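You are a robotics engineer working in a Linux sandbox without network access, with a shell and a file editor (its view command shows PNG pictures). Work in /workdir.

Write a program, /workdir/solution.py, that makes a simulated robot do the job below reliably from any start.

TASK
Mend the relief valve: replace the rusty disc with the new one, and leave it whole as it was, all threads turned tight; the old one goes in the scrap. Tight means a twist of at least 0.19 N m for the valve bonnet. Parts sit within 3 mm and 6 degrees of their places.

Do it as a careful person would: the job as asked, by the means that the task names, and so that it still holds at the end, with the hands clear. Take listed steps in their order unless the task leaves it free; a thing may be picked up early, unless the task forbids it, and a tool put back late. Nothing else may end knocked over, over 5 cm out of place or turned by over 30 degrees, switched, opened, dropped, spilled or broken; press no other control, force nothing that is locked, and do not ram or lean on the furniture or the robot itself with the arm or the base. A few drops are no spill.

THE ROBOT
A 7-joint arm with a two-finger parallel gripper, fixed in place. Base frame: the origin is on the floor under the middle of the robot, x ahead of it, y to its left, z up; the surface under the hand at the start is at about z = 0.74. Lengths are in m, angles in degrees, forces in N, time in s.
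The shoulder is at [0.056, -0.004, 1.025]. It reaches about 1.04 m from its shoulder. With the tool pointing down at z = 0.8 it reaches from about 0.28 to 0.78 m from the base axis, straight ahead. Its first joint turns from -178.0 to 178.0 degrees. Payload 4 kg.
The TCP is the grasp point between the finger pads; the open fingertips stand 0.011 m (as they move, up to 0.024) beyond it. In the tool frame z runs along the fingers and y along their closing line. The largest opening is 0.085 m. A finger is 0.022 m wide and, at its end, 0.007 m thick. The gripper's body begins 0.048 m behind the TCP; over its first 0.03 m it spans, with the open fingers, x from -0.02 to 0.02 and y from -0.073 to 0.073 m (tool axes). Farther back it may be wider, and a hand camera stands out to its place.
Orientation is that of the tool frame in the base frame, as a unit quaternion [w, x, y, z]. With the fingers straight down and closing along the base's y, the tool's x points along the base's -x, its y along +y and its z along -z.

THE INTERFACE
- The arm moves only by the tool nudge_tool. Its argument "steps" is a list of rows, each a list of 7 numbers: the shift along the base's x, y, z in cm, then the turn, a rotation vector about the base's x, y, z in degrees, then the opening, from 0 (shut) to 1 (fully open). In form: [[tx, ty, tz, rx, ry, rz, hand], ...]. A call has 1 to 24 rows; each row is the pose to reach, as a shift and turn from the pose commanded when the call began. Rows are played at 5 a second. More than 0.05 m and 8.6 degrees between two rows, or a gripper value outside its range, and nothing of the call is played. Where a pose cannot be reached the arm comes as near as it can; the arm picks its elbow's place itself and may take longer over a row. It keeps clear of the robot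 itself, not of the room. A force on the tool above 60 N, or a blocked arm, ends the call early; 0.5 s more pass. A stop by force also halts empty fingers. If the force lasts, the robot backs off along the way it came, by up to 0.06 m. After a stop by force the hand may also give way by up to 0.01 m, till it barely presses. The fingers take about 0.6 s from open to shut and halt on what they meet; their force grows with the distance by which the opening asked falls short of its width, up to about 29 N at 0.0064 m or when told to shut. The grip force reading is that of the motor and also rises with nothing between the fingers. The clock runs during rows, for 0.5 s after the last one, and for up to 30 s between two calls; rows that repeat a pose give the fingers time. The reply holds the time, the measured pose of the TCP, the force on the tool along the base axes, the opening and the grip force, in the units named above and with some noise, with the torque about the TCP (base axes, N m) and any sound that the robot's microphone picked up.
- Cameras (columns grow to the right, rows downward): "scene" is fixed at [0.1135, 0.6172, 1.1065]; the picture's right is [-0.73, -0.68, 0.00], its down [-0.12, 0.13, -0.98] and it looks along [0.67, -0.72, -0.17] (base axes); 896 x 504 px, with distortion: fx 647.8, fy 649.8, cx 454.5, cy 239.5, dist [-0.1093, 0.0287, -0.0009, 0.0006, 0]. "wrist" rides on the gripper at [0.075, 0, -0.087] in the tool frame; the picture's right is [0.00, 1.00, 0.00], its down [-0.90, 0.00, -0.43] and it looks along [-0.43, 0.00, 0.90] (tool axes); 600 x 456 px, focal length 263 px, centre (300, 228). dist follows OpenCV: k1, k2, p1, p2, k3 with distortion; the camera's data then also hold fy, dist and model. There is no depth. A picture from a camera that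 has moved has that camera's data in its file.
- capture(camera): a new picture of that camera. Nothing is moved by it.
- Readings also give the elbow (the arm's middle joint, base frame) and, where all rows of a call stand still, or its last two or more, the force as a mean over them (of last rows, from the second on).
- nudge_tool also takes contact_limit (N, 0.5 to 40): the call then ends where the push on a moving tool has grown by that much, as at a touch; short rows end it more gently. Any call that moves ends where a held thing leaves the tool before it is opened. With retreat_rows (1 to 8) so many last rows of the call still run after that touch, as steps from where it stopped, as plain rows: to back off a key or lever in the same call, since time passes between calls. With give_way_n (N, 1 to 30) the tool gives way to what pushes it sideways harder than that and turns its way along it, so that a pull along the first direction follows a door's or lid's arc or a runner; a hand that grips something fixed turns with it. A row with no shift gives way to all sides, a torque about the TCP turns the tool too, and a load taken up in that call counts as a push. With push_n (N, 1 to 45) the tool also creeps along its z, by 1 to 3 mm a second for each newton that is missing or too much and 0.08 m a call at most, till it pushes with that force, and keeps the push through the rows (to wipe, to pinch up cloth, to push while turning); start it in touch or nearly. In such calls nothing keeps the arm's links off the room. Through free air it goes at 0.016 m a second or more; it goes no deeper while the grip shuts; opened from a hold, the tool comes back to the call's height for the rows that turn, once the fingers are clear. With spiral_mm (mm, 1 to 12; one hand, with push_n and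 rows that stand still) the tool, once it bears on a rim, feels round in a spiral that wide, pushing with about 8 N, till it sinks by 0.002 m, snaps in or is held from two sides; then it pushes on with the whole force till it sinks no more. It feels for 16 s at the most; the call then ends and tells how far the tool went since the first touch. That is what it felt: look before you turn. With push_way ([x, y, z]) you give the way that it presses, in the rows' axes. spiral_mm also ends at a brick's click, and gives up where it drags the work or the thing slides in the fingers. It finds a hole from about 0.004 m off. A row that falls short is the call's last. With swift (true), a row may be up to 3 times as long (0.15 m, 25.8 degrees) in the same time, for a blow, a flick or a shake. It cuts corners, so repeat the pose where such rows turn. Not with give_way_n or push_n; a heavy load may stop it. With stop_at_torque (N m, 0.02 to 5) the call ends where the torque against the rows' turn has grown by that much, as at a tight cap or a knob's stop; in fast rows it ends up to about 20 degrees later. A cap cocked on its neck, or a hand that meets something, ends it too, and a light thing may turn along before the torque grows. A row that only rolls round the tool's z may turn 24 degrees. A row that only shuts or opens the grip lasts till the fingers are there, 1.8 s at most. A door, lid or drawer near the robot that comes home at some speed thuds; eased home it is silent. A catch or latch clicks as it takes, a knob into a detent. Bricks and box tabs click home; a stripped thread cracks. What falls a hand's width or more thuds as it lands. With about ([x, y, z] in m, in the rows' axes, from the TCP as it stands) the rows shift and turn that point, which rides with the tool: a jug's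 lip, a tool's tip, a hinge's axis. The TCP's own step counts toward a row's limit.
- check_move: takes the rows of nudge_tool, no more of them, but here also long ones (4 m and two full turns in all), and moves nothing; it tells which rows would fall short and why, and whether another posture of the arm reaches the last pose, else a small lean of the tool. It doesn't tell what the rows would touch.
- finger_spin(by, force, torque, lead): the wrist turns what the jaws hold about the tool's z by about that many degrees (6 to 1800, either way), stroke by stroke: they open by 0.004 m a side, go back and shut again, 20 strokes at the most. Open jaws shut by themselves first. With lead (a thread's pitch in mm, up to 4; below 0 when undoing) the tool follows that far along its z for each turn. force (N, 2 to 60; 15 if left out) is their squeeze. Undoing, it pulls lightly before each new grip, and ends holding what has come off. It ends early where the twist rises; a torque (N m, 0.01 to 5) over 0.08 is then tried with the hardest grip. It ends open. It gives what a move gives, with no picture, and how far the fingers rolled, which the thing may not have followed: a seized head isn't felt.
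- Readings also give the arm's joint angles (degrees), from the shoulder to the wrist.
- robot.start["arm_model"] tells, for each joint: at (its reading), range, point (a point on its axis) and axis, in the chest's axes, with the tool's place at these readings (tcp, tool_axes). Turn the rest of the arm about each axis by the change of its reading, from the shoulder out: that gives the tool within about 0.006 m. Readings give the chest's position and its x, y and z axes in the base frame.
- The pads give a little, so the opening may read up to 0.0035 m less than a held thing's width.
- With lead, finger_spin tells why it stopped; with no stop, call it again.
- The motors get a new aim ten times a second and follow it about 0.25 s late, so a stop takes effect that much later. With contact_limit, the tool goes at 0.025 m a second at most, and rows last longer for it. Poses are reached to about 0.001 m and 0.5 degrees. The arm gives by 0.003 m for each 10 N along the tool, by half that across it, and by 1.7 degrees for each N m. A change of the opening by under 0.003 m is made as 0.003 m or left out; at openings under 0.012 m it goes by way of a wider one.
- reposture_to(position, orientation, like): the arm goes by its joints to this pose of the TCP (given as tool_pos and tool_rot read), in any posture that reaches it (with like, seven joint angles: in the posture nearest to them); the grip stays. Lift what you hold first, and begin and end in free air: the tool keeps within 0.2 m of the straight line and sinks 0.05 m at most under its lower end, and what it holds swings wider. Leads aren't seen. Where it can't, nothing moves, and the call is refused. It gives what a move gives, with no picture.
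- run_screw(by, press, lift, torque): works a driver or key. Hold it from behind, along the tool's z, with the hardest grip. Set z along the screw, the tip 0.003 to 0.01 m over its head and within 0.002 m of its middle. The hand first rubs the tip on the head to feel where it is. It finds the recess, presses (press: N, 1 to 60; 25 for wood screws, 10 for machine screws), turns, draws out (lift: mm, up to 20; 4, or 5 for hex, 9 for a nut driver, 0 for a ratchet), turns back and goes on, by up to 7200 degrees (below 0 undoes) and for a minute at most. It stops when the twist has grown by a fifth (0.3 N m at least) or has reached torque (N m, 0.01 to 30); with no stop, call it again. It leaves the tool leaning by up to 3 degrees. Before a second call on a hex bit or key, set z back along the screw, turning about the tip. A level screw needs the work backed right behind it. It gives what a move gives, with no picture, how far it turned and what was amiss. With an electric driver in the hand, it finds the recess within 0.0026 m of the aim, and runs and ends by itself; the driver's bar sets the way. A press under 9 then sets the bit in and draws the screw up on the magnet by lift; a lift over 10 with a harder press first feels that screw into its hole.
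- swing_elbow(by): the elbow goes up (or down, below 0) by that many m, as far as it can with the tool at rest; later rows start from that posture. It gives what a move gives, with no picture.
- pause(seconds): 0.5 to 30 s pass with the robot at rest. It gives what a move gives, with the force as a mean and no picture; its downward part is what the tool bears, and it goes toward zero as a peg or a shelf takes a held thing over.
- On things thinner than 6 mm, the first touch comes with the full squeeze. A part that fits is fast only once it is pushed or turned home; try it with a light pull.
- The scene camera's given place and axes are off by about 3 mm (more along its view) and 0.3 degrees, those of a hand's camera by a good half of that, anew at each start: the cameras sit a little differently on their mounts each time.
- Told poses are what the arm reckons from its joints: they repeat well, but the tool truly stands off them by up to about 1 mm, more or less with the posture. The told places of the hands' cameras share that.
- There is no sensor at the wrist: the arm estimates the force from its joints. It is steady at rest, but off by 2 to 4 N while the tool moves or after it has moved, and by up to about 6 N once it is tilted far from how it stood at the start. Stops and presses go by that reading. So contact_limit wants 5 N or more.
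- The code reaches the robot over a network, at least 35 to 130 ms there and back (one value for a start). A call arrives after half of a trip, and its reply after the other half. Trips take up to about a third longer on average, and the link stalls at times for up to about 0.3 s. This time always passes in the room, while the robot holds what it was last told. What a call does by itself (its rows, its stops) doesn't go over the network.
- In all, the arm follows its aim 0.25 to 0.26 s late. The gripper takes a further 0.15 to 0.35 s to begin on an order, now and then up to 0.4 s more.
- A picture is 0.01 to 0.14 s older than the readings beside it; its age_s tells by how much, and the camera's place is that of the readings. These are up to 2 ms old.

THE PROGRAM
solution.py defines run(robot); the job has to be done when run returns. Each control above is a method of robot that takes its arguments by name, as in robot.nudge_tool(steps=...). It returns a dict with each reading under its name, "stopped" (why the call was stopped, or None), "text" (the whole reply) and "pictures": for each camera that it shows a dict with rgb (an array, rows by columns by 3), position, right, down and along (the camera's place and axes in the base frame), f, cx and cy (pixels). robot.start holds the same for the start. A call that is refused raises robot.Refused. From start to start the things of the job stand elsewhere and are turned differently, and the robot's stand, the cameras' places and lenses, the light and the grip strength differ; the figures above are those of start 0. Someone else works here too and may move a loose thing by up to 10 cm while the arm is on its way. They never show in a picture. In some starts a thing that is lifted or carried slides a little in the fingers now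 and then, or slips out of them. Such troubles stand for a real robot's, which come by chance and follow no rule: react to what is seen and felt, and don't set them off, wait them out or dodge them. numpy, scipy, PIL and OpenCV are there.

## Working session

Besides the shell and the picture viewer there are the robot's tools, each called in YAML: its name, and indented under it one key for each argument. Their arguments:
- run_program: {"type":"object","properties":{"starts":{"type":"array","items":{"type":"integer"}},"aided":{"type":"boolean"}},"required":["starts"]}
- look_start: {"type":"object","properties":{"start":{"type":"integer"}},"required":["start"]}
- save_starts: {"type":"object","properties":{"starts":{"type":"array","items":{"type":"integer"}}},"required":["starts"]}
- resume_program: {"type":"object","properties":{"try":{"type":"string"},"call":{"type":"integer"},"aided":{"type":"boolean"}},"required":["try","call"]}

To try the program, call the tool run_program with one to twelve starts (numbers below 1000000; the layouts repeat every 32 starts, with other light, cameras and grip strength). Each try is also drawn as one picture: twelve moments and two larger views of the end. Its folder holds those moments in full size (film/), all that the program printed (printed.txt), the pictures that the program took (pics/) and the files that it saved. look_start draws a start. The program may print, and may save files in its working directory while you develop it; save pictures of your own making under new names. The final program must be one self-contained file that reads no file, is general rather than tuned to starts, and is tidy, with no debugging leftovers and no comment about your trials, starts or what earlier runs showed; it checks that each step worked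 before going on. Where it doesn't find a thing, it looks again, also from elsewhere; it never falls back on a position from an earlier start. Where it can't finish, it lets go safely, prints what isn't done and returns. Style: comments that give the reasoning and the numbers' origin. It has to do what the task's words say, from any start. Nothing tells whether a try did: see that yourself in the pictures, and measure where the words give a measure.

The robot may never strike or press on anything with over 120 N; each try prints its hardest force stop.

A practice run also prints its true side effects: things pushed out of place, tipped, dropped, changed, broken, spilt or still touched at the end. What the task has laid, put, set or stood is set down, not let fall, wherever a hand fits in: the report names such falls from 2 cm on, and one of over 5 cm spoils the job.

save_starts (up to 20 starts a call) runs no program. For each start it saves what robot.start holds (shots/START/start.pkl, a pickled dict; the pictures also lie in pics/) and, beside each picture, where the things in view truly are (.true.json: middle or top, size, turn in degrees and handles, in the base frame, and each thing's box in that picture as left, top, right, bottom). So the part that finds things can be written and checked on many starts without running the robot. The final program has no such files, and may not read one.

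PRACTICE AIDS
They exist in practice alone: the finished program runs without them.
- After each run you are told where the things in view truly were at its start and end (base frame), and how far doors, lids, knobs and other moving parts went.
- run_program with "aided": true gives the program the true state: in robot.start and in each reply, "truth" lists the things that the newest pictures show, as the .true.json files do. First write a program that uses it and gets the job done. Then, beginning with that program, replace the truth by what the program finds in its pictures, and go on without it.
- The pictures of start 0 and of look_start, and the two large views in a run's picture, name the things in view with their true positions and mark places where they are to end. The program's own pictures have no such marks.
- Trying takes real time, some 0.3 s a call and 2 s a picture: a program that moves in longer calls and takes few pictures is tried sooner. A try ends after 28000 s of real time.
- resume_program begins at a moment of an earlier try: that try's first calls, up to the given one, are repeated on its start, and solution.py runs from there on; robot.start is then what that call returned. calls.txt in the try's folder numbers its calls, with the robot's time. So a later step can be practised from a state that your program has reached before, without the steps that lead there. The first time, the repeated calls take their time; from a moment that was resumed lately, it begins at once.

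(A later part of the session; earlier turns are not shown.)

```bash
cd /workdir && cat src/c_bench.py
```

```text
# --------------------------------------------------------------------------------------------
# What stands where on the table
# --------------------------------------------------------------------------------------------

class Part:
    """A loose part. All figures are in mm and measured on the parts.

    seat: height of its base over the table when it is in the valve.
    top: for a grip from above, where on the axis it is pinched, how low the fingertips may go,
        and its width there.
    side: where it is pinched when it has fallen (near its centre of mass), and its width there.
    rests: the leans at which it can lie on a table; the second is on its side.
    """

    def __init__(self, name, shape, seat, top, side, rests):
        self.name, self.shape, self.seat, self.rests = name, shape, TABLE + seat * MM, rests
        self.top, self.side = np.multiply(top, MM), np.multiply(side, MM)
        self.steel, self.long = shape.main_materials == {"steel"}, shape.height > 0.05
        self.sweep_radius = max(shape.height - self.side[0], shape.radius)  # about its middle
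        self.pose = None  # where it was last seen or put
        self.found = False  # whether it is believed to be there still
        self.placed = False  # whether it has been set down where it is to end
        self.ghosts = []  # places where it seemed to be, but could not be gripped

    def middle(self, pose=None):
        pose = pose or self.pose
        return pose.base + self.side[0] * pose.axis

    def resting(self, point, axis, support=TABLE):
        """The pose in which it rests on the support with its middle over the point."""
        base = point - self.side[0] * axis
        return Pose(np.array([base[0], base[1], support - self.shape.lowest(axis)]), axis)

    def support(self, pose=None):
        pose = pose or self.pose
        return pose.base[2] + self.shape.lowest(pose.axis)

    def points(self, pose):
        """Points on its hull."""
        local = [ring(outer, z, 8) for _, outer, low, high in self.shape.tubes
                 for z in np.linspace(low, high, int((high - low) / 0.02) + 2)]
        local.append([[0, 0, 0], [0, 0, self.shape.height]])
        return pose.base + np.vstack(local) @ frame_of(pose.axis).T

    def posts(self, pose=None):
        """Upright cylinders (x, y, radius, top) that cover it."""
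        base, axis = pose or self.pose
        return [(*(base + z * axis)[:2], outer, (base + z * axis)[2] + outer * np.hypot(*axis[:2]))
                for _, outer, low, high in self.shape.tubes
                for z in np.linspace(low, high, int((high - low) / 0.015) + 2)]


CELL = 0.005
# The part of the table's plane that the arm can reach, and a little more.
GROUND = np.stack(np.meshgrid(np.arange(0.15, 1.15, CELL), np.arange(-0.8, 0.8, CELL), [TABLE],
                              indexing="ij"), -1)[:, :, 0]
TRAY_SIZE = np.array([0.16, 0.13])
TRAY_FLOOR, TRAY_RIM = TABLE + 0.004, TABLE + 0.030
CARD_HEIGHT = 0.27


def smooth(view):
    """1 where a view shows bare table: grey, and with no step of 2 % a pixel in brightness."""
    level = np.log(cv2.GaussianBlur(view.hsv[..., 2], (0, 0), 1.3) + 0.05)
    steep = np.hypot(*np.gradient(level)) > 0.02
    return view.colour("table") * ~steep


def marked(view, part):
    """1 where a view has a colour of the part's widest pieces and no bare table."""
    colour = np.max([view.colour(m) for m in part.shape.main_materials], 0) * (1 - smooth(view))
    size = int(view.focal * 0.014 / (view.eye[2] - TABLE)) | 1  # fills holes and plain faces
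    return cv2.morphologyEx(colour, cv2.MORPH_CLOSE, np.ones((size, size)))


def votes(views, mask_of, points):
    """For a 2-D array of points: how many views show the mask there, and how many see it."""
    yes = seen = 0
    for view in views:
        visible = view.sees(points.reshape(-1, 3)).reshape(points.shape[:2])
        yes, seen = yes + visible * view.read(mask_of(view), points), seen + visible
    return yes, seen


def at_points(table_map, points):
    """The values that a map over GROUND has below the points."""
    cells = (np.atleast_2d(points) - GROUND[0, 0])[:, :2] / CELL
    return ndimage.map_coordinates(table_map.astype(float), cells.T, order=0)


def largest(mask):
    labels, count = ndimage.label(mask)
    return labels == 1 + np.argmax(np.bincount(labels.ravel())[1:]) if count else mask


def heights_over(balls, posts):
    """For each ball and post, the ball's middle's distance beside and above the post."""
    beside = np.linalg.norm(balls[:, None, :2] - posts[:, :2], axis=2) - posts[:, 2]
    return beside, balls[:, 2:3] - posts[:, 3]


def clearance(balls, posts):
    """The least gap between balls and posts; what is clear can also be reached from above."""
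    beside, above = heights_over(balls, posts)
    gap = np.where((beside > 0) & (above > 0), np.hypot(beside, above), np.maximum(beside, above))
    return float((gap - balls[:, 3:]).min())


class Bench:
    """The valve, the tray, the parts and whatever else is in the way."""

    def __init__(self):
        disc = dict(seat=44, top=(65, 47, 6.9), side=(30, 11), rests=(0, 96.5))
        self.rusty = Part("rusty disc", RUSTY_DISC, **disc)
        self.new = Part("new disc", NEW_DISC, **disc)
        self.stack = [
            Part("spindle guide", GUIDE, 60, (21.5, 17.5, 20), (11.7, 44.6), (0, 90, 65, 142, 180)),
            Part("lower spring plate", LOWER_PLATE, 88, (5, 1.2, 32), (5.5, 32), (0, 90, 180)),
            Part("spring", SPRING, 97, (20, 6, 28.2), (18.5, 28.2), (0, 90)),
            Part("upper spring plate", UPPER_PLATE, 130, (9.2, 1.5, 32), (9.2, 32), (0, 90, 180))]
        self.bonnet = Part("bonnet", BONNET, 63, (72, 57, 43), (45, 43), (0, 94.5))
        self.parts = [self.rusty, self.new, *self.stack, self.bonnet]
        self.valve = None  # foot of the valve's axis
        self.tray = None  # middle of its floor, and its yaw
        self.fixed = []  # posts that cover the valve's body and the card

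    def find_valve(self, views):
        """The bonnet is looked for over everything as blue as the valve's base plate; the
        valves printed on the card don't agree with its outline from several sides."""
        yes, seen = votes(views, lambda view: view.colour("blue"), GROUND)
        labels, count = ndimage.label(ndimage.binary_closing(yes > 0.4 * seen, iterations=3))
        match, best = Match(BONNET, views), NOTHING
        for label in range(1, count + 1):
            cells = GROUND[labels == label]
            if len(cells) * CELL ** 2 > 0.002:  # a fifth of the plate
                guess = Pose(cells.mean(0) + (BONNET_TIGHT - TABLE) * UP, UP)
                rough = match.scan(guess, lattice((50, 50, 0), 2), 1.5)
                best = likeliest([best, match.fit(rough.pose, SLIDING)])
        return best.pose.base * [1, 1, 0] + TABLE * UP if best.good else None

    def find_tray(self, views):
        """Lays the tray's rectangle where it covers most red and least else. Hidden parts count
        for nothing, so the hand may cover some of it."""
        yes, seen = votes(views, lambda view: view.colour("red"), GROUND + 0.017 * UP)
        red = ((2 * yes - seen) / np.maximum(seen, 1)).astype(np.float32)
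        offsets = np.stack(np.meshgrid(*[np.arange(-22, 23) * CELL] * 2, indexing="ij"), -1)
        best = (0.3 * TRAY_SIZE.prod() / CELL ** 2, None)
        for yaw in range(0, 180, 5):
            sides = np.stack([toward(yaw)[:2], toward(yaw + 90)[:2]], 1)
            inside = (np.abs(offsets @ sides) < TRAY_SIZE / 2).all(-1).astype(np.float32)
            cover = cv2.filter2D(red, -1, inside, borderType=cv2.BORDER_CONSTANT)
            if cover.max() > best[0]:
                middle = GROUND[np.unravel_index(cover.argmax(), cover.shape)]
                best = (cover.max(), (middle + (TRAY_FLOOR - TABLE) * UP, yaw))
        return best[1]

    def map_table(self, views):
        """Notes where the table is bare, and where the valve's outlet and the card stand."""
        yes, seen = votes(views, smooth, GROUND)
        bare = largest(ndimage.binary_opening(yes > 0.45 * np.maximum(seen, 1), iterations=2))
        self.room = ndimage.distance_transform_edt(np.pad(bare, 1))[1:-1, 1:-1] * CELL
        self.fixed = [(*self.valve[:2], 0.031, TABLE + BODY.height)]
        # The outlet is where brass is seen 45 mm from the axis, 35 mm above the table.
        around = self.valve + ring(0.045, 0.035, 72)
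        yes, seen = votes(views, lambda view: view.colour("brass"), around[None])
        share = ndimage.uniform_filter1d(yes[0] / np.maximum(seen[0], 1), 7, mode="wrap")
        self.fixed.append((*(0.2 * self.valve + 0.8 * around[share.argmax()])[:2], 0.021,
                           TABLE + 0.056))
        yes, _ = votes(views, lambda view: view.colour("paper"), GROUND)
        card = largest(ndimage.binary_opening((yes > 0.5) & ~bare, iterations=2))
        if card.sum() * CELL ** 2 > 0.003:
            hull = cv2.convexHull(np.argwhere(card)[:, ::-1].astype(np.int32))
            card = (cv2.fillConvexPoly(np.zeros(card.shape, np.uint8), hull, 1) > 0) & ~bare
            # It leans away from the valve at about 60 degrees; take it as steeper still.
            away = np.linalg.norm(GROUND - self.valve, axis=2)
            top = TABLE + np.minimum(0.04 + 2.5 * (away - away[card].min()), CARD_HEIGHT)
            self.fixed += [(*GROUND[i, j, :2], 0.014, top[i, j])
                           for i, j in np.argwhere(card) if i % 4 == 0 and j % 4 == 0]
        self.table = ndimage.binary_fill_holes(ndimage.binary_closing(bare, iterations=8)) & ~card

    def close_valve(self):
        """Notes that the old parts are in the valve, under the screwed-down bonnet."""
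        for part in [self.rusty, *self.stack, self.bonnet]:
            part.pose, part.found = self.seat_of(part), True
        self.bonnet.pose = Pose(self.valve + (BONNET_TIGHT - TABLE) * UP, UP)

    def move_valve(self, point):
        """Corrects the place of the valve's axis, and of what sits on it."""
        shift = (point - self.valve) * [1, 1, 0]
        for part in self.others(self.bonnet):
            if self.in_valve(part):
                part.pose = Pose(part.pose.base + shift, UP)
        self.valve = self.valve + shift

    def seat_of(self, part):
        return Pose(self.valve + (part.seat - TABLE) * UP, UP)

    def off_axis(self, point):
        return length((point - self.valve)[:2])

    def in_valve(self, part):
        return self.off_axis(part.pose.base) < 0.012 and lean_of(part.pose.axis) < 60

    def parked(self, part):
        """Whether it stands on the table, far enough from the valve not to hinder the hand."""
        return (lean_of(part.pose.axis) < 3 and abs(part.support() - TABLE) < 1.5 * MM
                and self.off_axis(part.pose.base) > 0.09)

    def in_tray(self, point, margin=0.0):
        middle, yaw = self.tray
        inside = np.abs((point - middle) @ np.stack([toward(yaw), toward(yaw + 90)], 1))
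        return (inside < TRAY_SIZE / 2 - margin).all(-1)

    def others(self, part):
        return [p for p in self.parts if p is not part and p.found]

    def match(self, part, views):
        hiding = [(p.shape, p.pose) for p in self.others(part)] + [(BODY, Pose(self.valve, UP))]
        return Match(part.shape, views, hiding)

    def posts(self, part=None):
        """Everything but the part, as upright cylinders (x, y, radius, top)."""
        middle, yaw = self.tray
        edge = np.linspace(-0.5, 0.5, 12)
        rim = [(a, b) for s in (-0.5, 0.5) for t in edge for a, b in ((s, t), (t, s))] * TRAY_SIZE
        rim = middle + rim @ np.stack([toward(yaw), toward(yaw + 90)])
        return np.array(self.fixed + [(x, y, 0.005, TRAY_RIM) for x, y, _ in rim]
                        + [post for other in self.others(part) for post in other.posts()])

    def spots(self, part, here):
        """Bare places for a part that is now here, those with the shortest ways there and back
        to the valve first. Beyond 0.62 m the hand has to tilt, and what rolls gets out of reach.

        The hand is 0.146 wide at its knuckles and has the camera 0.1 to one side, so tall
        things need 0.13 between them and others; low ones only need room for the fingers.
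        Tighter places follow after all the roomy ones.
        """
        points, room = GROUND[::2, ::2].reshape(-1, 3), self.room[::2, ::2].ravel()
        away = np.linalg.norm(points - self.valve, axis=1)
        ease = np.minimum.reduce([room / 0.05, away / 0.14,
                                  np.linalg.norm(points - self.tray[0], axis=1) / 0.16])
        for other in self.others(part):
            need = 0.13 if part.long or other.long else 0.08
            ease = np.minimum(ease, np.linalg.norm((points - other.middle())[:, :2], axis=1) / need)
        cost = (away + 1.5 * np.linalg.norm((points - here)[:, :2], axis=1)
                + 2 * np.maximum(np.linalg.norm((points - SHOULDER)[:, :2], axis=1) - 0.62, 0)
                + 6 * np.maximum(1 - ease, 0))
        usable = (ease > 0.7) & (away < 0.5)
        return points[usable][np.argsort(cost[usable])]

    def avoid(self, point):
        """Notes that something unknown lies at a place."""
        self.room = np.minimum(self.room, np.linalg.norm((GROUND - point)[..., :2], axis=2) - 0.03)

    def proves(self, part, sighting):
        """Steel is in places as grey as the table. Where the table was bare nothing else has
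        edges, so a fainter outline will do for it there."""
        return sighting.good or (part.steel and sighting.passes(0.25)
                                 and abs(part.support(sighting.pose) - TABLE) < 2 * MM
                                 and at_points(self.room, sighting.pose.base)[0] > 2 * CELL)

    def review(self, fallen, views):
        """What falls may knock other parts over, so those that aren't seen any more are lost."""
        for part in filter(self.parked, self.others(fallen)):
            seen = self.match(part, views).scan(part.pose, lattice((3, 3, 0), 1))
            part.found = self.proves(part, seen) or seen.count < 60

    def candidates(self, part, views):
        """Yields sightings of a part that are worth a close look, the likeliest first."""
        match = self.match(part, views)

        def best_of(sightings, count):
            return islice((s for s in by_merit(sightings) if self.possible(part, s, match)), count)

        def resting_at(leans, area, least):
            rough = [s for lean in leans for s in self.sweep(part, views, lean, area)]
            found = [self.refine(match, s.pose) for s in best_of(rough, 6)]
            return best_of([s for s in found if s.passes(least) and match.solid(s.pose)], 2)

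        if part.pose is None:
            yield from resting_at(part.rests[:1], self.table, 0.33)
            return
        yield from (s for s in best_of([self.on_stem(part, match)], 1)
                    if s.good and match.solid(s.pose))
        # From afar a small part's outline is faint, so whatever of its colour has turned up on
        # the bare table is looked at, beginning near its last place.
        labels, count = ndimage.label(self.fresh(part, views))
        blobs = sorted((labels == k + 1 for k in range(count)),
                       key=lambda blob: length(GROUND[blob].mean(0) - part.middle()))
        for blob in blobs[:4]:
            area = ndimage.binary_dilation(blob, iterations=3)
            rough = [s for lean in part.rests for s in self.sweep(part, views, lean, area)]
            yield from best_of([s for s in rough if s.edges > 0.1 and s.colour > 0.3], 1)
        # Then the slow searches: standing, lying, and propped against something nearby.
        yield from resting_at(part.rests[:1], self.table, 0.33)
        yield from resting_at(part.rests[1:], self.table, 0.25)
        near = np.linalg.norm((GROUND - part.middle())[..., :2], axis=2) < 0.12
        yield from resting_at(np.arange(20, 165, np.degrees(0.012 / part.sweep_radius)),
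                              self.table & near, 0.33)

    def fresh(self, part, views):
        """Where the table was bare, and now has something on it that no other part explains."""
        hulls = [other.points(other.pose) for other in self.others(part)]
        hulls += [self.valve + np.vstack([ring(0.06, z, 12) for z in (0, BODY.height)])]
        middle, yaw = self.tray
        hulls += [middle + np.array([x * toward(yaw) + y * toward(yaw + 90) + z * UP for x, y, z in
                                     product(*np.outer(TRAY_SIZE, [-0.5, 0.5]), (0, 0.026))])]
        yes = seen = 0
        for view in views:
            known = np.zeros(view.size[::-1], np.float32)
            for hull in hulls:
                corners = np.clip(view.pixels(hull), -1000, 1000).astype(np.int32)
                cv2.fillConvexPoly(known, cv2.convexHull(corners), 1.0)
            free = 1 - cv2.dilate(known, np.ones((11, 11)))
            yes = yes + votes([view], lambda _: free * marked(view, part), GROUND + 0.01 * UP)[0]
            seen = seen + votes([view], lambda _: free, GROUND + 0.01 * UP)[0]
        fresh = (yes > 0.7 * np.maximum(seen, 1)) & (self.room > 2 * CELL)
        return ndimage.binary_opening(fresh, np.ones((2, 2)))

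    def sweep(self, part, views, lean, area):
        """Rough sightings at one lean, wherever in the area the views show the part's colour."""
        shape = part.shape
        lift = shape.belly * np.cos(np.radians(lean)) - shape.lowest(toward(0, lean))
        yes, seen = votes(views, lambda view: marked(view, part), GROUND + lift * UP)
        seeds = ndimage.binary_opening(yes > 0.7 * np.maximum(seen, 1), np.ones((2, 2)))
        seeds = GROUND[ndimage.binary_dilation(seeds) & area] + lift * UP
        # An outline hardly changes over 40 mm, so one per tile is shifted over all its seeds.
        tiles, match = np.floor(seeds[:, :2] / 0.04), Match(shape, views)
        quarters = np.array([[-1, -1, 0], [-1, 1, 0], [1, -1, 0], [1, 1, 0]]) * CELL / 4
        for tile in np.unique(tiles, axis=0):
            places = seeds[(tiles == tile).all(1)]
            middle = places.mean(0)
            shifts = (places[:, None] - middle + quarters).reshape(-1, 3)
            if self.off_axis(middle) < 0.09:  # here it may lie on the 10 mm thick base plate
                shifts = np.vstack([shifts, shifts + 10 * MM * UP])
            yield likeliest(match.scan(Pose(middle - shape.belly * axis, axis), shifts, 1.2)
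                            for axis in self.ways(part, lean, 0.01))

    @staticmethod
    def ways(part, lean, step):
        """Directions for the axis at that lean, so close that no end moves by over step."""
        count = int(2 * np.pi * part.sweep_radius * np.sin(np.radians(lean)) / step) + 1
        return [toward(360 * k / count, lean) for k in range(count)]

    @staticmethod
    def refine(match, pose):
        """Frees a resting pose: the part may lie on the base plate or lean against something."""
        near = match.scan(pose._replace(base=pose.base + 5 * MM * UP), lattice((7, 7, 6), 1.5))
        return match.fit(match.fit(near.pose, FREE).pose, FREE)

    def on_stem(self, part, match):
        """The best sighting of the part on the valve: seated, caught higher up, or askew."""
        seat = self.seat_of(part).base
        rough = [match.scan(Pose(seat + rise * UP, UP), lattice((2, 2, 2), 1))
                 for rise in np.arange(0, 0.09, 0.005)]
        # A disc that tips over in the valve comes to rest on the neck at about 50 degrees.
        for lean in range(8, 52, 7):
            rise = 0.7 * part.shape.radius * np.sin(np.radians(lean))
            rough += [match.scan(Pose(seat + rise * UP, axis), lattice((6, 6, 6), 2), 1.2)
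                      for axis in self.ways(part, lean, 0.005)]
        return self.best_freed(match, rough)

    def propped(self, part, match, lying):
        """A long part that is propped up on something can pass for lying in one of two views.
        Its true direction is near by and agrees better; a tenth more may be chance."""
        middle, axis = part.middle(lying.pose), lying.pose.axis
        axes = [toward(azimuth_of(axis) + turn, lean_of(axis) + lean)
                for turn, lean in product(range(-12, 13, 3), range(-30, 31, 6))]
        seen = self.best_freed(match, [match.scan(Pose(middle - part.side[0] * axis, axis),
                                                  lattice((6, 6, 12), 2), 1.5) for axis in axes])
        better = seen.merit > 1.15 * lying.merit and part.support(seen.pose) > TABLE - 2 * MM
        return seen if better else lying

    @staticmethod
    def best_freed(match, rough):
        return likeliest(match.fit(match.fit(s.pose, FREE).pose, FREE) for s in by_merit(rough)[:3])

    def possible(self, part, sighting, match):
        """Rules out sightings of something that is known to be there, or that isn't steel."""
        if sighting.pose is None:
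            return False
        # A tenth or more of a spring plate glints, unless it shows a flat face, which has a
        # clear outline. A straight edge beside a shadow doesn't glint, nor does the ring on the
        # spare part's pad, which is as big as a plate but dull all over.
        if part.steel and match.share(sighting.pose, "white") < 0.02 and not (
                abs(sighting.pose.axis[2]) > 0.9 and sighting.edges > 0.33
                and match.share(sighting.pose, "dull") < 0.7):
            return False
        middle, (base, axis) = part.middle(sighting.pose), sighting.pose
        loose = [other for other in self.others(part) if not self.in_valve(other)]
        taken = [other.middle() for other in loose] + part.ghosts
        return not (self.off_axis(middle) < 0.025 and middle[2] < TABLE + 0.045
                    or not at_points(self.table, base + part.shape.belly * axis)[0]
                    or any(other.shape.contains(other.pose, middle) for other in loose)
                    or any(length(middle - place) < 0.012 for place in taken))

    def identify(self, part, views, guess):
        """How a part lies, from close views of the place where it was sighted."""
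        match = self.match(part, views)
        step = min(0.004, part.sweep_radius / 8)
        rough = [match.scan(part.resting(part.middle(guess), axis, TABLE + 4 * MM),
                            lattice((14, 14, 4), 2), 1.5)
                 for lean in part.rests for axis in self.ways(part, lean, step)]
        rough = [guess] + [s.pose for s in by_merit(rough)[:8]]
        found = [self.refine(match, pose) for pose in rough]
        found += [match.fit(part.resting(part.middle(pose), pose.axis), SLIDING) for pose in rough]
        if self.off_axis(guess.base) < 0.03:
            found.append(self.on_stem(part, match))
        best = likeliest(s for s in found if self.possible(part, s, match)
                         and self.proves(part, s) and match.solid(s.pose))
        if not best.pose:
            return None
        if part.long and lean_of(best.pose.axis) > 60:
            best = self.propped(part, match, best)
        pose = best.pose
        # The spring's ends are alike, and it is easier to stand up with its top towards the robot.
        if part.shape is SPRING and pose.axis @ toward(heading_of(pose.base) + 180, 10) < 0:
            pose = Pose(pose.base + SPRING.height * pose.axis, -pose.axis)
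        # Two views give a lean to some degrees and a height to about 1 mm. What comes that close
        # to a known way of resting, and fits about as well so, is taken to rest so.
        lean = min(part.rests, key=lambda rest: abs(rest - lean_of(pose.axis)))
        if abs(lean - lean_of(pose.axis)) > 6:
            return pose if best.good else None
        support = part.support(pose)
        support = min((TABLE, part.seat), key=lambda level: abs(level - support))
        if abs(support - part.support(pose)) > 2 * MM:
            support = part.support(pose)
        resting = match.fit(part.resting(part.middle(pose), toward(azimuth_of(pose.axis), lean),
                                         support), SLIDING)
        if self.proves(part, resting) and resting.edges > best.edges - (0.08 if lean else 0.2):
            return resting.pose
        return pose if best.good else None
```

```bash
cd /workdir && cat src/a_vision.py
```

```text
"""Mend the relief valve: swap its rusty disc for the new one.

The valve is a stack on the disc's stem (guide, lower spring plate, spring, upper spring plate)
under a screwed bonnet. The program unscrews the bonnet, stands each part on a free spot of the
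table, puts the rusty disc in the scrap tray, builds the stack up again on the new disc and
screws the bonnet tight.

Everything is found with the wrist camera, by laying the outlines of the parts over its
pictures. Each transfer is a loop of "look where the part is, do the next right thing with it",
so a part that was moved, has slid or has fallen is dealt with by the same code.

Lengths are in m and angles in degrees; tables of dimensions are in mm.
"""
from collections import namedtuple
from contextlib import suppress
from copy import copy
from itertools import islice, product

import cv2
import numpy as np
from scipy import ndimage
from scipy.spatial.transform import Rotation

MM = 0.001
UP = np.array([0.0, 0.0, 1.0])
STILL = np.zeros((1, 3))  # a list of shifts that holds only the zero shift
TABLE = 0.740  # height of the work surface, from the robot's description

# Every part is round, so a point and a direction say all about how it lies.
Pose = namedtuple("Pose", "base axis")


def unit(v):
    return v / np.linalg.norm(v)


def length(v):
    return float(np.linalg.norm(v))


def toward(azimuth, lean=90.0):
    """Unit vector that leans from the vertical towards the given compass direction."""
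    a, t = np.radians([azimuth, lean])
    return np.array([np.cos(a) * np.sin(t), np.sin(a) * np.sin(t), np.cos(t)])


def azimuth_of(v):
    return float(np.degrees(np.arctan2(v[1], v[0])))


def lean_of(axis):
    return float(np.degrees(np.arccos(np.clip(axis[2], -1, 1))))


def wrap(angle):
    return (angle + 180.0) % 360.0 - 180.0


def frame_of(axis):
    """Some rotation matrix whose third column is the axis."""
    side = unit(np.cross(axis, [1, 0, 0] if abs(axis[0]) < 0.9 else [0, 1, 0]))
    return np.column_stack([side, np.cross(axis, side), axis])


def ring(radius, height, count):
    a = np.linspace(0, 2 * np.pi, count, endpoint=False)
    return np.column_stack([radius * np.cos(a), radius * np.sin(a), np.full(count, height)])


def lattice(reach, step):
    """All shifts within +-reach (x, y, z, in mm) in the given steps, in m."""
    ticks = [np.arange(-(r // step), r // step + 0.5) * step * MM for r in reach]
    return np.stack(np.meshgrid(*ticks), -1).reshape(-1, 3)


def fingertip(width):
    """How far the fingertips stand beyond the TCP at an opening.

    The fingers swing on 57 mm links; that gives the stated 11 mm open and 24 mm shut.
    """
    swing = np.arcsin((width / 2 - 0.006) / 0.057)
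    return 0.0243 - 0.057 * (1 - np.cos(swing))


# --------------------------------------------------------------------------------------------
# Pictures
# --------------------------------------------------------------------------------------------

# The wrist camera's nominal place, and its right, down and along axes, in the tool frame.
Mount = namedtuple("Mount", "place axes")
NOMINAL_MOUNT = Mount(np.array([0.075, 0.0, -0.088]),
                      np.array([[0.0, 1.0, 0.0], toward(180, 115.46), toward(180, 25.46)]))

# Hue range, least and most saturation, least and most brightness of each material, after the
# picture has been divided by the colour of the grey table. The ranges lie wide around what
# the materials measure: brass 32-42 deg, paint 136, rust 12-17, tray 2, base plate 216.
COLOURS = {
    "brass": (22, 65, 0.25, 1.0, 0.2, 9.0),
    "green": (100, 170, 0.22, 1.0, 0.1, 9.0),
    "patina": (20, 190, 0.08, 0.6, 0.08, 2.0),
    "rust": (2, 24, 0.3, 1.0, 0.08, 1.6),
    "red": (-20, 10, 0.45, 1.0, 0.2, 9.0),
    "blue": (195, 240, 0.15, 1.0, 0.2, 9.0),
    "steel": (-20, 340, 0.0, 0.2, 0.3, 9.0),
    "white": (-20, 340, 0.0, 0.2, 1.15, 9.0),
    "dull": (-20, 340, 0.0, 0.2, 0.0, 0.8),
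    "table": (-20, 340, 0.0, 0.055, 0.45, 1.5),
    "paper": (20, 80, 0.055, 0.22, 1.05, 9.0),
}


def table_colour(pictures):
    """The colour that most of the pictures show above the fingers, which is the table's."""
    pixels = np.vstack([cv2.blur(p[:260], (5, 5))[::4, ::4].reshape(-1, 3) for p in pictures])
    pixels = pixels + 1.0
    colour = np.median(pixels, axis=0)
    for _ in range(3):
        ratio = pixels / colour
        tint = np.abs(ratio / ratio.mean(1, keepdims=True) - 1).max(1)
        colour = np.median(pixels[tint <= max(0.04, np.quantile(tint, 0.2))], axis=0)
    return colour


class View:
    """One wrist picture with the pose and opening of the hand that took it."""

    def __init__(self, picture, tcp, tool, width, white, mount):
        self.tcp, self.tool, self.width = tcp, tool, width
        self.place(mount)
        self.focal = picture["f"]
        self.centre = np.array([picture["cx"], picture["cy"]]) - 0.5
        self.size = np.array(picture["rgb"].shape[1::-1])
        image = (picture["rgb"] / white).astype(np.float32)
        self.hsv = cv2.cvtColor(cv2.GaussianBlur(image, (0, 0), 1.5), cv2.COLOR_RGB2HSV)
        self.glare = cv2.blur(picture["rgb"], (3, 3)).min(2) > 235
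        # Edges are taken from brightness and two colour differences together, because brass
        # and grey steel can be just as bright as the table.
        r, g, b = image.transpose(2, 0, 1)
        self.take_edges(np.dstack([(r + g + b) / 3, 0.8 * (r - b), g - (r + b) / 2]))
        # An edge counts half when it is 2.5 times as steep as this picture's grain.
        self.faint = 2.5 * float(np.median(np.linalg.norm(self.gx[:260], axis=2))) + 0.008

    def take_edges(self, channels):
        channels = cv2.GaussianBlur(channels, (0, 0), 0.7)
        self.gx = cv2.Sobel(channels, -1, 1, 0, scale=1 / 8)
        self.gy = cv2.Sobel(channels, -1, 0, 1, scale=1 / 8)
        self.maps = {}

    def silhouette(self, name):
        """The same view with no other edges than those around a material. Gaps of up to 15 px
        are closed, which is 5 mm at the fingers."""
        if (name, "silhouette") not in self.maps:
            disk = cv2.getStructuringElement(cv2.MORPH_ELLIPSE, (17, 17))
            mask = cv2.morphologyEx(self.colour(name), cv2.MORPH_CLOSE, disk)
            view = self.maps[name, "silhouette"] = copy(self)
            view.take_edges(cv2.GaussianBlur(np.dstack([mask] * 3), (0, 0), 1))
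            view.maps[name] = mask
        return self.maps[name, "silhouette"]

    def place(self, mount):
        self.eye = self.tcp + self.tool @ mount.place
        self.axes = mount.axes @ self.tool.T

    def pixels(self, points):
        q = (points - self.eye) @ self.axes.T
        return self.centre + self.focal * q[..., :2] / np.maximum(q[..., 2:], MM)

    def on_level(self, pixels, height):
        """Where the rays through the pixels meet a level plane."""
        flat = (np.asarray(pixels, float) - self.centre) / self.focal
        ray = np.concatenate([flat, np.ones_like(flat[..., :1])], -1) @ self.axes
        return self.eye + ray * (height - self.eye[2]) / np.minimum(ray[..., 2:], -0.05)

    def sees(self, points):
        """Which points are in the picture and not behind the hand."""
        uv = self.pixels(points)
        # The palm fills the picture from row 392 down.
        seen = (uv > 3).all(1) & (uv < [self.size[0] - 4, 392]).all(1)
        local, eye = (points - self.tcp) @ self.tool, (self.eye - self.tcp) @ self.tool
        # Follow each line of sight through four slices of the 22 mm wide fingers, which
        # thicken from the tip and end in the wide knuckles 30 mm farther back.
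        for x in (0.012, 0.004, -0.004, -0.012):
            t = (x - local[:, 0]) / (eye[0] - local[:, 0] + 1e-9)
            cut = local + t[:, None] * (eye - local)
            back = fingertip(self.width) + 0.5 * MM - cut[:, 2]
            out = np.abs(cut[:, 1]) - self.width / 2 + 0.5 * MM
            thickness = np.where(back > 0.03, 1.0, 0.010 + 0.3 * back)
            seen &= ~((t > 0) & (t < 1) & (back > 0) & (out > 0) & (out < thickness))
        return seen

    def colour(self, name):
        """1 where the picture has the material's colour, else 0."""
        if name not in self.maps:
            h0, h1, s0, s1, v0, v1 = COLOURS[name]
            h, s, v = self.hsv.transpose(2, 0, 1)
            h = np.where(h > 340, h - 360, h)
            mask = (h >= h0) & (h <= h1) & (s >= s0) & (s <= s1) & (v >= v0) & (v <= v1)
            if name in ("brass", "paper"):
                mask |= self.glare
            self.maps[name] = mask.astype(np.float32)
        return self.maps[name]

    def lines(self, blur):
        """Edge directions as (cos 2a, sin 2a), so that a line's two sides count alike."""
        if blur not in self.maps:
            xx, yy, xy = ((a * b).sum(2) for a, b in
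                          ((self.gx, self.gx), (self.gy, self.gy), (self.gx, self.gy)))
            power = xx + yy
            crest = power / (cv2.dilate(power, np.ones((3, 3))) + 1e-9)
            field = np.dstack([xx - yy, 2 * xy]) * (crest / (power + self.faint ** 2))[..., None]
            # Blurring lets a coarse search feel an edge from farther off; the factor makes up
            # for what it takes from the height of a crest about 0.9 px wide.
            self.maps[blur] = cv2.GaussianBlur(field, (0, 0), blur) * np.hypot(1, blur / 0.9)
        return self.maps[blur]

    def read(self, image, points):
        """The image's values at a two-dimensional array of points."""
        return cv2.remap(image, self.pixels(points).astype(np.float32), None, cv2.INTER_LINEAR)

    def normals(self, points, tangents):
        along = self.pixels(points + 0.1 * MM * tangents) - self.pixels(points)
        along /= np.linalg.norm(along, axis=1, keepdims=True) + 1e-12
        return along[:, ::-1] * [1, -1]

    def agreement(self, points, tangents, shifts, blur):
        """For each shift of an outline, the summed agreement of the picture's edges with it."""
        nx, ny = self.normals(points, tangents).T
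        twice = np.column_stack([nx * nx - ny * ny, 2 * nx * ny])
        return np.einsum("snk,nk->s", self.read(self.lines(blur), points + shifts[:, None]), twice)

    def misfit(self, points, tangents, reach):
        """Looks across an outline for the nearest edge, up to reach pixels away.

        Gives for each point the edge's offset in pixels, a weight from 0 to 1, and how the
        offset changes when the point moves.
        """
        normal = self.normals(points, tangents)
        steps = np.arange(-reach - 0.5, reach + 0.51, 0.5)
        slope = 0
        for aside in (-1, 0, 1):
            start = self.pixels(points) + aside * normal[:, ::-1] * [-1, 1]
            at = (start[:, None] + steps[:, None] * normal[:, None]).astype(np.float32)
            slope = (slope + cv2.remap(self.gx, at, None, cv2.INTER_CUBIC) * normal[:, None, :1]
                     + cv2.remap(self.gy, at, None, cv2.INTER_CUBIC) * normal[:, None, 1:])
        slope = np.linalg.norm(slope, axis=2) / 3
        inner = slope[:, 1:-1]
        crest = (inner >= slope[:, :-2]) & (inner > slope[:, 2:])
        nearness = np.exp(-0.5 * (steps[1:-1] / (0.6 * reach)) ** 2)
        row, best = np.arange(len(points)), np.argmax(crest * np.sqrt(inner) * nearness, axis=1)
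        a, b, c = (slope[row, best + k] for k in range(3))
        offset = steps[best + 1] + 0.25 * np.clip((a - c) / np.minimum(a - 2 * b + c, -1e-9), -1, 1)
        weight = crest[row, best] * b ** 2 / (b ** 2 + self.faint ** 2)
        weight = weight / (1 + (offset / (0.45 * reach)) ** 2) ** 2
        q = (points - self.eye) @ self.axes.T
        change = np.column_stack([normal, -(normal * q[:, :2]).sum(1) / q[:, 2]])
        return offset, weight, (change * self.focal / q[:, 2:]) @ self.axes


# Sharp edges of the open hand that the camera always sees, measured on the gripper (tool frame,
# mm, mirrored in y): the pad's far side, its end, and three edges of the palm's plate.
HAND_EDGES = [((-10.62, 42.5, 6.0), (-10.7, 42.5, -24.0), 16),
              ((7.0, 42.5, 10.32), (-6.0, 42.5, 10.39), 8),
              ((8.91, 9.0, -48.0), (8.91, 14.8, -48.0), 8),
              ((8.45, 7.0, -48.0), (5.87, 1.5, -48.0), 8),
              ((8.2, 15.81, -48.0), (5.0, 16.59, -48.0), 3)]


def calibrate(views):
    """Finds how the camera sits on the hand from where it sees the open fingers.

    Its stated place is off by some 2 mm, and a spring plate has only 0.55 mm play on the stem.
    """
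    points, tangents = [], []
    for start, end, count in HAND_EDGES:
        for mirror in ([MM, MM, MM], [MM, -MM, MM]):
            points.append(np.linspace(start, end, count) * mirror)
            tangents.append(np.tile(unit(points[-1][-1] - points[-1][0]), (count, 1)))
    points, tangents = np.vstack(points), np.vstack(tangents)
    spread = np.array([2 * MM] * 3 + [np.radians(0.3)] * 3)  # the stated errors
    shifts = lattice((6, 6, 6), 0.6)
    score = -0.3 * ((shifts / spread[0]) ** 2).sum(1)
    for view in views:
        view.place(NOMINAL_MOUNT)
        score += view.agreement(view.tcp + points @ view.tool.T, tangents @ view.tool.T,
                                -shifts @ view.tool.T, 0.7) / len(views)
    error = np.concatenate([shifts[np.argmax(score)], np.zeros(3)])

    def mount():
        turn = Rotation.from_rotvec(error[3:]).as_matrix()
        return Mount(NOMINAL_MOUNT.place + error[:3], NOMINAL_MOUNT.axes @ turn.T)

    for reach in (3, 2, 1.5):
        normal, pull = np.diag(spread ** -2), -error / spread ** 2
        for view in views:
            view.place(mount())
            offset, weight, change = view.misfit(view.tcp + points @ view.tool.T,
                                                 tangents @ view.tool.T, reach)
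            change = change @ view.tool
            change = -np.hstack([change, np.cross(points - mount().place, change)])
            weighted = change.T * weight / 0.5 ** 2 / len(views)  # edges are good to 0.5 px
            normal, pull = normal + weighted @ change, pull + weighted @ offset
        error += np.linalg.solve(normal, pull)
    for view in views:
        view.place(mount())
    return mount()


# --------------------------------------------------------------------------------------------
# Shapes, and fitting them to pictures
# --------------------------------------------------------------------------------------------

class Shape:
    """A turned part: tubes (inner radius, outer radius, from, to, material) along its axis,
    and the circles (radius, height) that show as edges."""

    def __init__(self, tubes, rims):
        self.tubes = np.array([t[:4] for t in tubes]) * MM
        self.materials = [t[4] for t in tubes]
        self.rims = np.array(rims) * MM
        self.height = self.tubes[:, 3].max()
        self.radius = self.tubes[:, 1].max()
        self.belly = self.tubes[self.tubes[:, 1].argmax(), 2:].mean()  # where it is that wide
        self.main_materials = {t[4] for t in tubes if t[1] * MM > 0.85 * self.radius}

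    def lowest(self, axis):
        """Height of the part's lowest point over its base point."""
        ends = self.tubes[:, 2:] * axis[2]
        return float((ends.min(1) - self.tubes[:, 1] * np.hypot(*axis[:2])).min())

    def contains(self, pose, point):
        x, y, z = (point - pose.base) @ frame_of(pose.axis)
        return any(np.hypot(x, y) < outer and low < z < high for _, outer, low, high in self.tubes)

    def hides(self, pose, points, eye, skin=0.7 * MM):
        """Which points are hidden from the eye. The tubes are shrunk by skin for this, so that
        they don't hide their own edges."""
        frame = frame_of(pose.axis)
        start = (points - pose.base) @ frame
        way = (eye - points) @ frame + 1e-9
        nearest = -(start[:, :2] * way[:, :2]).sum(1) / (way[:, :2] ** 2).sum(1)
        hidden = np.zeros(len(points), bool)
        for inner, outer, low, high in self.tubes:
            ends = (np.array([[low + skin], [high - skin]]) - start[:, 2]) / way[:, 2]
            enter, leave = np.maximum(ends.min(0), 0), np.minimum(ends.max(0), 1)
            at = np.stack([enter, leave, np.clip(nearest, enter, leave)])[..., None]
            radii = np.linalg.norm(start[:, :2] + at * way[:, :2], axis=2)
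            hidden |= ((leave > enter) & (radii[2] < outer - skin)
                       & (radii[:2].max(0) > inner + skin * (inner > 0)))
        return hidden

    def outline(self, pose, view):
        """Points and tangents on the rims and the tubes' sides, 2.5 px apart in the picture."""
        frame = frame_of(pose.axis)
        eye = (view.eye - pose.base) @ frame
        step = 2.5 * length(eye - self.height / 2 * UP) / view.focal
        points = [ring(r, z, int(2 * np.pi * r / step) + 1) for r, z in self.rims]
        tangents = [np.cross(UP, p) / r for p, (r, _) in zip(points, self.rims)]
        off_axis = np.hypot(*eye[:2])
        for _, radius, low, high in self.tubes[self.tubes[:, 1] < off_axis / 1.2]:
            heights = np.arange(low + step / 2, high, step)
            graze = np.degrees(np.arccos(radius / off_axis))
            for side in (graze, -graze):
                points.append(radius * toward(azimuth_of(eye) + side) + heights[:, None] * UP)
                tangents.append(np.tile(UP, (len(heights), 1)))
        points, tangents = np.vstack(points), np.vstack(tangents)
        # Stretches that run along the line of sight look short and are thinned out.
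        share = (np.linalg.norm(np.cross(tangents, points - eye), axis=1)
                 / np.linalg.norm(points - eye, axis=1))
        keep = np.diff(np.floor(np.cumsum(share)), prepend=0) > 0
        return pose.base + points[keep] @ frame.T, tangents[keep] @ frame.T

    def surface(self, pose):
        """Points on the end faces and sides of the tubes, with the material of each."""
        points, materials = [], []
        for (inner, outer, low, high), material in zip(self.tubes, self.materials):
            count = int(np.clip(outer / MM, 4, 12))
            rings = [(0.25 * inner + 0.75 * outer, z) for z in (low, high)]
            rings += [(outer - 0.5 * MM, low + f * (high - low)) for f in (0.3, 0.7)]
            points += [ring(r, z, count) for r, z in rings]
            materials += [material] * 4 * count
        return pose.base + np.vstack(points) @ frame_of(pose.axis).T, np.array(materials)


class Sighting(namedtuple("Sighting", "pose edges colour count")):
    """How well a pose agrees with the pictures: the mean agreement of the edges along count
    outline points (about 0.7 for a part, 0 for clutter) and the share of the right colour."""

    @property
    def merit(self):
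        # A longer outline agrees by chance less often.
        return (self.edges - 0.2) * np.sqrt(self.count) * self.colour

    def passes(self, least):
        return self.edges > least and self.colour > 0.45 and self.count >= 30

    @property
    def good(self):
        return self.passes(0.33)


NOTHING = Sighting(None, 0.0, 0.0, 0)


def by_merit(sightings):
    return sorted((s for s in sightings if s.pose), key=lambda s: -s.merit)


def likeliest(sightings):
    return (by_merit(sightings) or [NOTHING])[0]


# How much play a fit has (see Match.fit). One view can't tell distance well, so a part that
# rests on something known is only let slide on it, and one on the valve's axis only rise.
SLIDING = (3, 3, 0.05, 0.05, 0.05, 5)
RISING = (0.5, 0.5, 3, 0.05, 0.05, 5)
FREE = (4, 4, 4, 8, 8, 8)


class Match:
    """Holds a shape against some views; others are (shape, pose) pairs that may hide it."""

    def __init__(self, shape, views, others=()):
        self.shape, self.views, self.others = shape, views, list(others)

    def visible(self, view, pose, points):
        seen = view.sees(points) & ~self.shape.hides(pose, points, view.eye)
        sight = unit(pose.base - view.eye)
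        for shape, where in self.others:
            aside = length(np.cross(where.base - view.eye, sight))
            if aside < shape.height + shape.radius + self.shape.height + self.shape.radius:
                # A neighbour's edges mustn't pass for the part's, so it is taken as thicker.
                stacked = length((where.base - pose.base)[:2]) < 0.012
                seen &= ~shape.hides(where, points, view.eye, 0.7 * MM if stacked else -2.5 * MM)
        return seen

    def outlines(self, pose):
        for view in self.views:
            # From the side any coil of the spring could pass for its end, so there only its
            # silhouette counts: the points that don't have the spring behind them.
            coils = self.shape is SPRING and abs(unit(view.eye - pose.base) @ pose.axis) < 0.7
            points, tangents = (SPRING_HULL if coils else self.shape).outline(pose, view)
            seen = self.visible(view, pose, points)
            if coils:
                seen &= ~SPRING_HULL.hides(pose, points, 2 * points - view.eye)
                seen &= ~SPRING_HULL.hides(pose, points, view.eye)
                view = view.silhouette("green")
            if seen.sum() >= 8:
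                yield view, points[seen], tangents[seen]

    def scan(self, pose, shifts=STILL, blur=0.7):
        """The best sighting among the shifted copies of a pose."""
        edges, colour, count, spots = np.zeros(len(shifts)), np.zeros(len(shifts)), 0, 0
        surface, materials = self.shape.surface(pose)
        for view, points, tangents in self.outlines(pose):
            edges += view.agreement(points, tangents, shifts, blur)
            count += len(points)
            seen = self.visible(view, pose, surface)
            spots += seen.sum()
            for material in set(materials[seen]):
                at = surface[seen & (materials == material)] + shifts[:, None]
                colour += view.read(view.colour(material), at).sum(1)
        if not spots:
            return NOTHING
        best = np.argmax(edges * colour)
        return Sighting(Pose(pose.base + shifts[best], pose.axis),
                        edges[best] / count, colour[best] / spots, count)

    def share(self, pose, material):
        """How much of the shape's visible surface has a material's colour."""
        points = self.shape.surface(pose)[0]
        colours = [v.read(v.colour(material), points[None])[0, self.visible(v, pose, points)]
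                   for v in self.views]
        return float(np.concatenate(colours + [[0]]).mean())

    def solid(self, pose):
        """False if edges of the other things are seen where the shape would hide them. Such
        edges agree by 0.15 at most when they are hidden, and by 0.4 or more when they aren't."""
        total, count = 0.0, 20  # a few points prove nothing
        for shape, where in self.others:
            rest = [other for other in self.others if other[1] is not where]
            for view, points, tangents in Match(shape, self.views, rest).outlines(where):
                hidden = self.shape.hides(pose, points, view.eye)
                if hidden.any():
                    total += view.agreement(points[hidden], tangents[hidden], STILL, 0.7)[0]
                    count += hidden.sum()
        return total / count < 0.3

    def fit(self, pose, play, frame=np.eye(3)):
        """Refines a pose by least squares on the edges.

        play holds how far the middle of the part may be off along the frame's axes (mm) and
        how far it may be turned about them (degrees).
        """
        if pose is None:
            return NOTHING
        spread = np.concatenate([np.multiply(play[:3], MM), np.radians(play[3:])])
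        half = self.shape.height / 2
        first, error = Pose(pose.base + half * pose.axis, pose.axis), np.zeros(6)
        for reach in (3, 2.5, 2, 1.5, 1.5):
            normal, pull = np.diag(spread ** -2), -error / spread ** 2
            for view, points, tangents in self.outlines(pose):
                offset, weight, change = view.misfit(points, tangents, reach)
                turn = np.cross(points - pose.base - half * pose.axis, change)
                change = np.hstack([change @ frame, turn @ frame])
                normal = normal + (change.T * weight) @ change
                pull = pull + (change.T * weight) @ offset
            error += np.linalg.solve(normal, pull)
            axis = Rotation.from_rotvec(frame @ error[3:]).apply(first.axis)
            pose = Pose(first.base + frame @ error[:3] - half * axis, axis)
        return self.scan(pose)


# The dimensions are measured on the parts. Each shape stands as it does in the valve.
LOWER_PLATE = Shape([(4, 15.8, 0, 9.5, "steel"), (4, 9, 9.5, 14, "steel")],
                    [(16, 0.7), (16, 9.1), (9.1, 10), (9, 13.7), (3.8, 13.7), (4.2, 0)])
UPPER_PLATE = Shape([(4, 9, 0, 4.5, "steel"), (4, 15.8, 4.5, 14, "steel")],
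                    [(16, 13.3), (16, 4.9), (9.1, 4), (9, 0.3), (3.8, 0.3), (4.2, 14)])
GUIDE = Shape([(5.8, 19, 0, 7, "brass"), (5.8, 22.3, 7, 16.4, "brass"),
               (5.8, 10, 16.4, 26, "brass")],
              [(19, 0.3), (5.8, 0.3), (22.2, 7.5), (22.6, 16.2), (10.1, 17.1), (9.4, 26),
               (5.8, 25.3)])
SPRING = Shape([(10, 14.1, 0, 37, "green")], [(14.2, 2.5), (9.8, 0.5), (14, 36.6), (9.8, 36.7)])
SPRING_HULL = Shape([(0, 14.1, 0, 37, "green")], [(14.1, 0.5), (14.1, 36.5)])
NEW_DISC, RUSTY_DISC = (
    Shape([(0, 13, 0, 3, seal), (0, 14.6, 3, 8, foot), (0, 5.5, 8, 44.5, stem),
           (0, 3.45, 44.5, 102.5, stem)],
          [(13, 0), (14.7, 7.5), (5.6, 8.3), (5.6, 44.2), (3.5, 102.2)])
    for seal, foot, stem in (("white", "brass", "steel"), ("patina", "patina", "rust")))
BONNET = Shape([(0, 28, 0, 12, "brass"), (0, 26.9, 12, 21, "brass"), (0, 24, 21, 31, "brass"),
                (0, 21.5, 31, 92.4, "brass"), (0, 18, 92.4, 96.8, "brass"),
                (0, 9, 96.8, 102, "steel"), (0, 4, 102, 119, "steel")],
               [(23.5, 0), (28.5, 0), (26.9, 12), (21.5, 92.4), (18.1, 96.8)])
BODY = Shape([(15, 24, 8, 40, "brass"), (19.6, 27.8, 40, 57, "brass"),
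              (19.6, 23.2, 57, 67.5, "brass")], [(28.1, 57.2), (23.3, 67.7), (19.6, 66.8)])
BONNET_TIGHT = TABLE + 0.0585  # height of the bonnet's lower end when it is screwed down
PITCH = 1.5 * MM  # of its thread, which is three turns long
```

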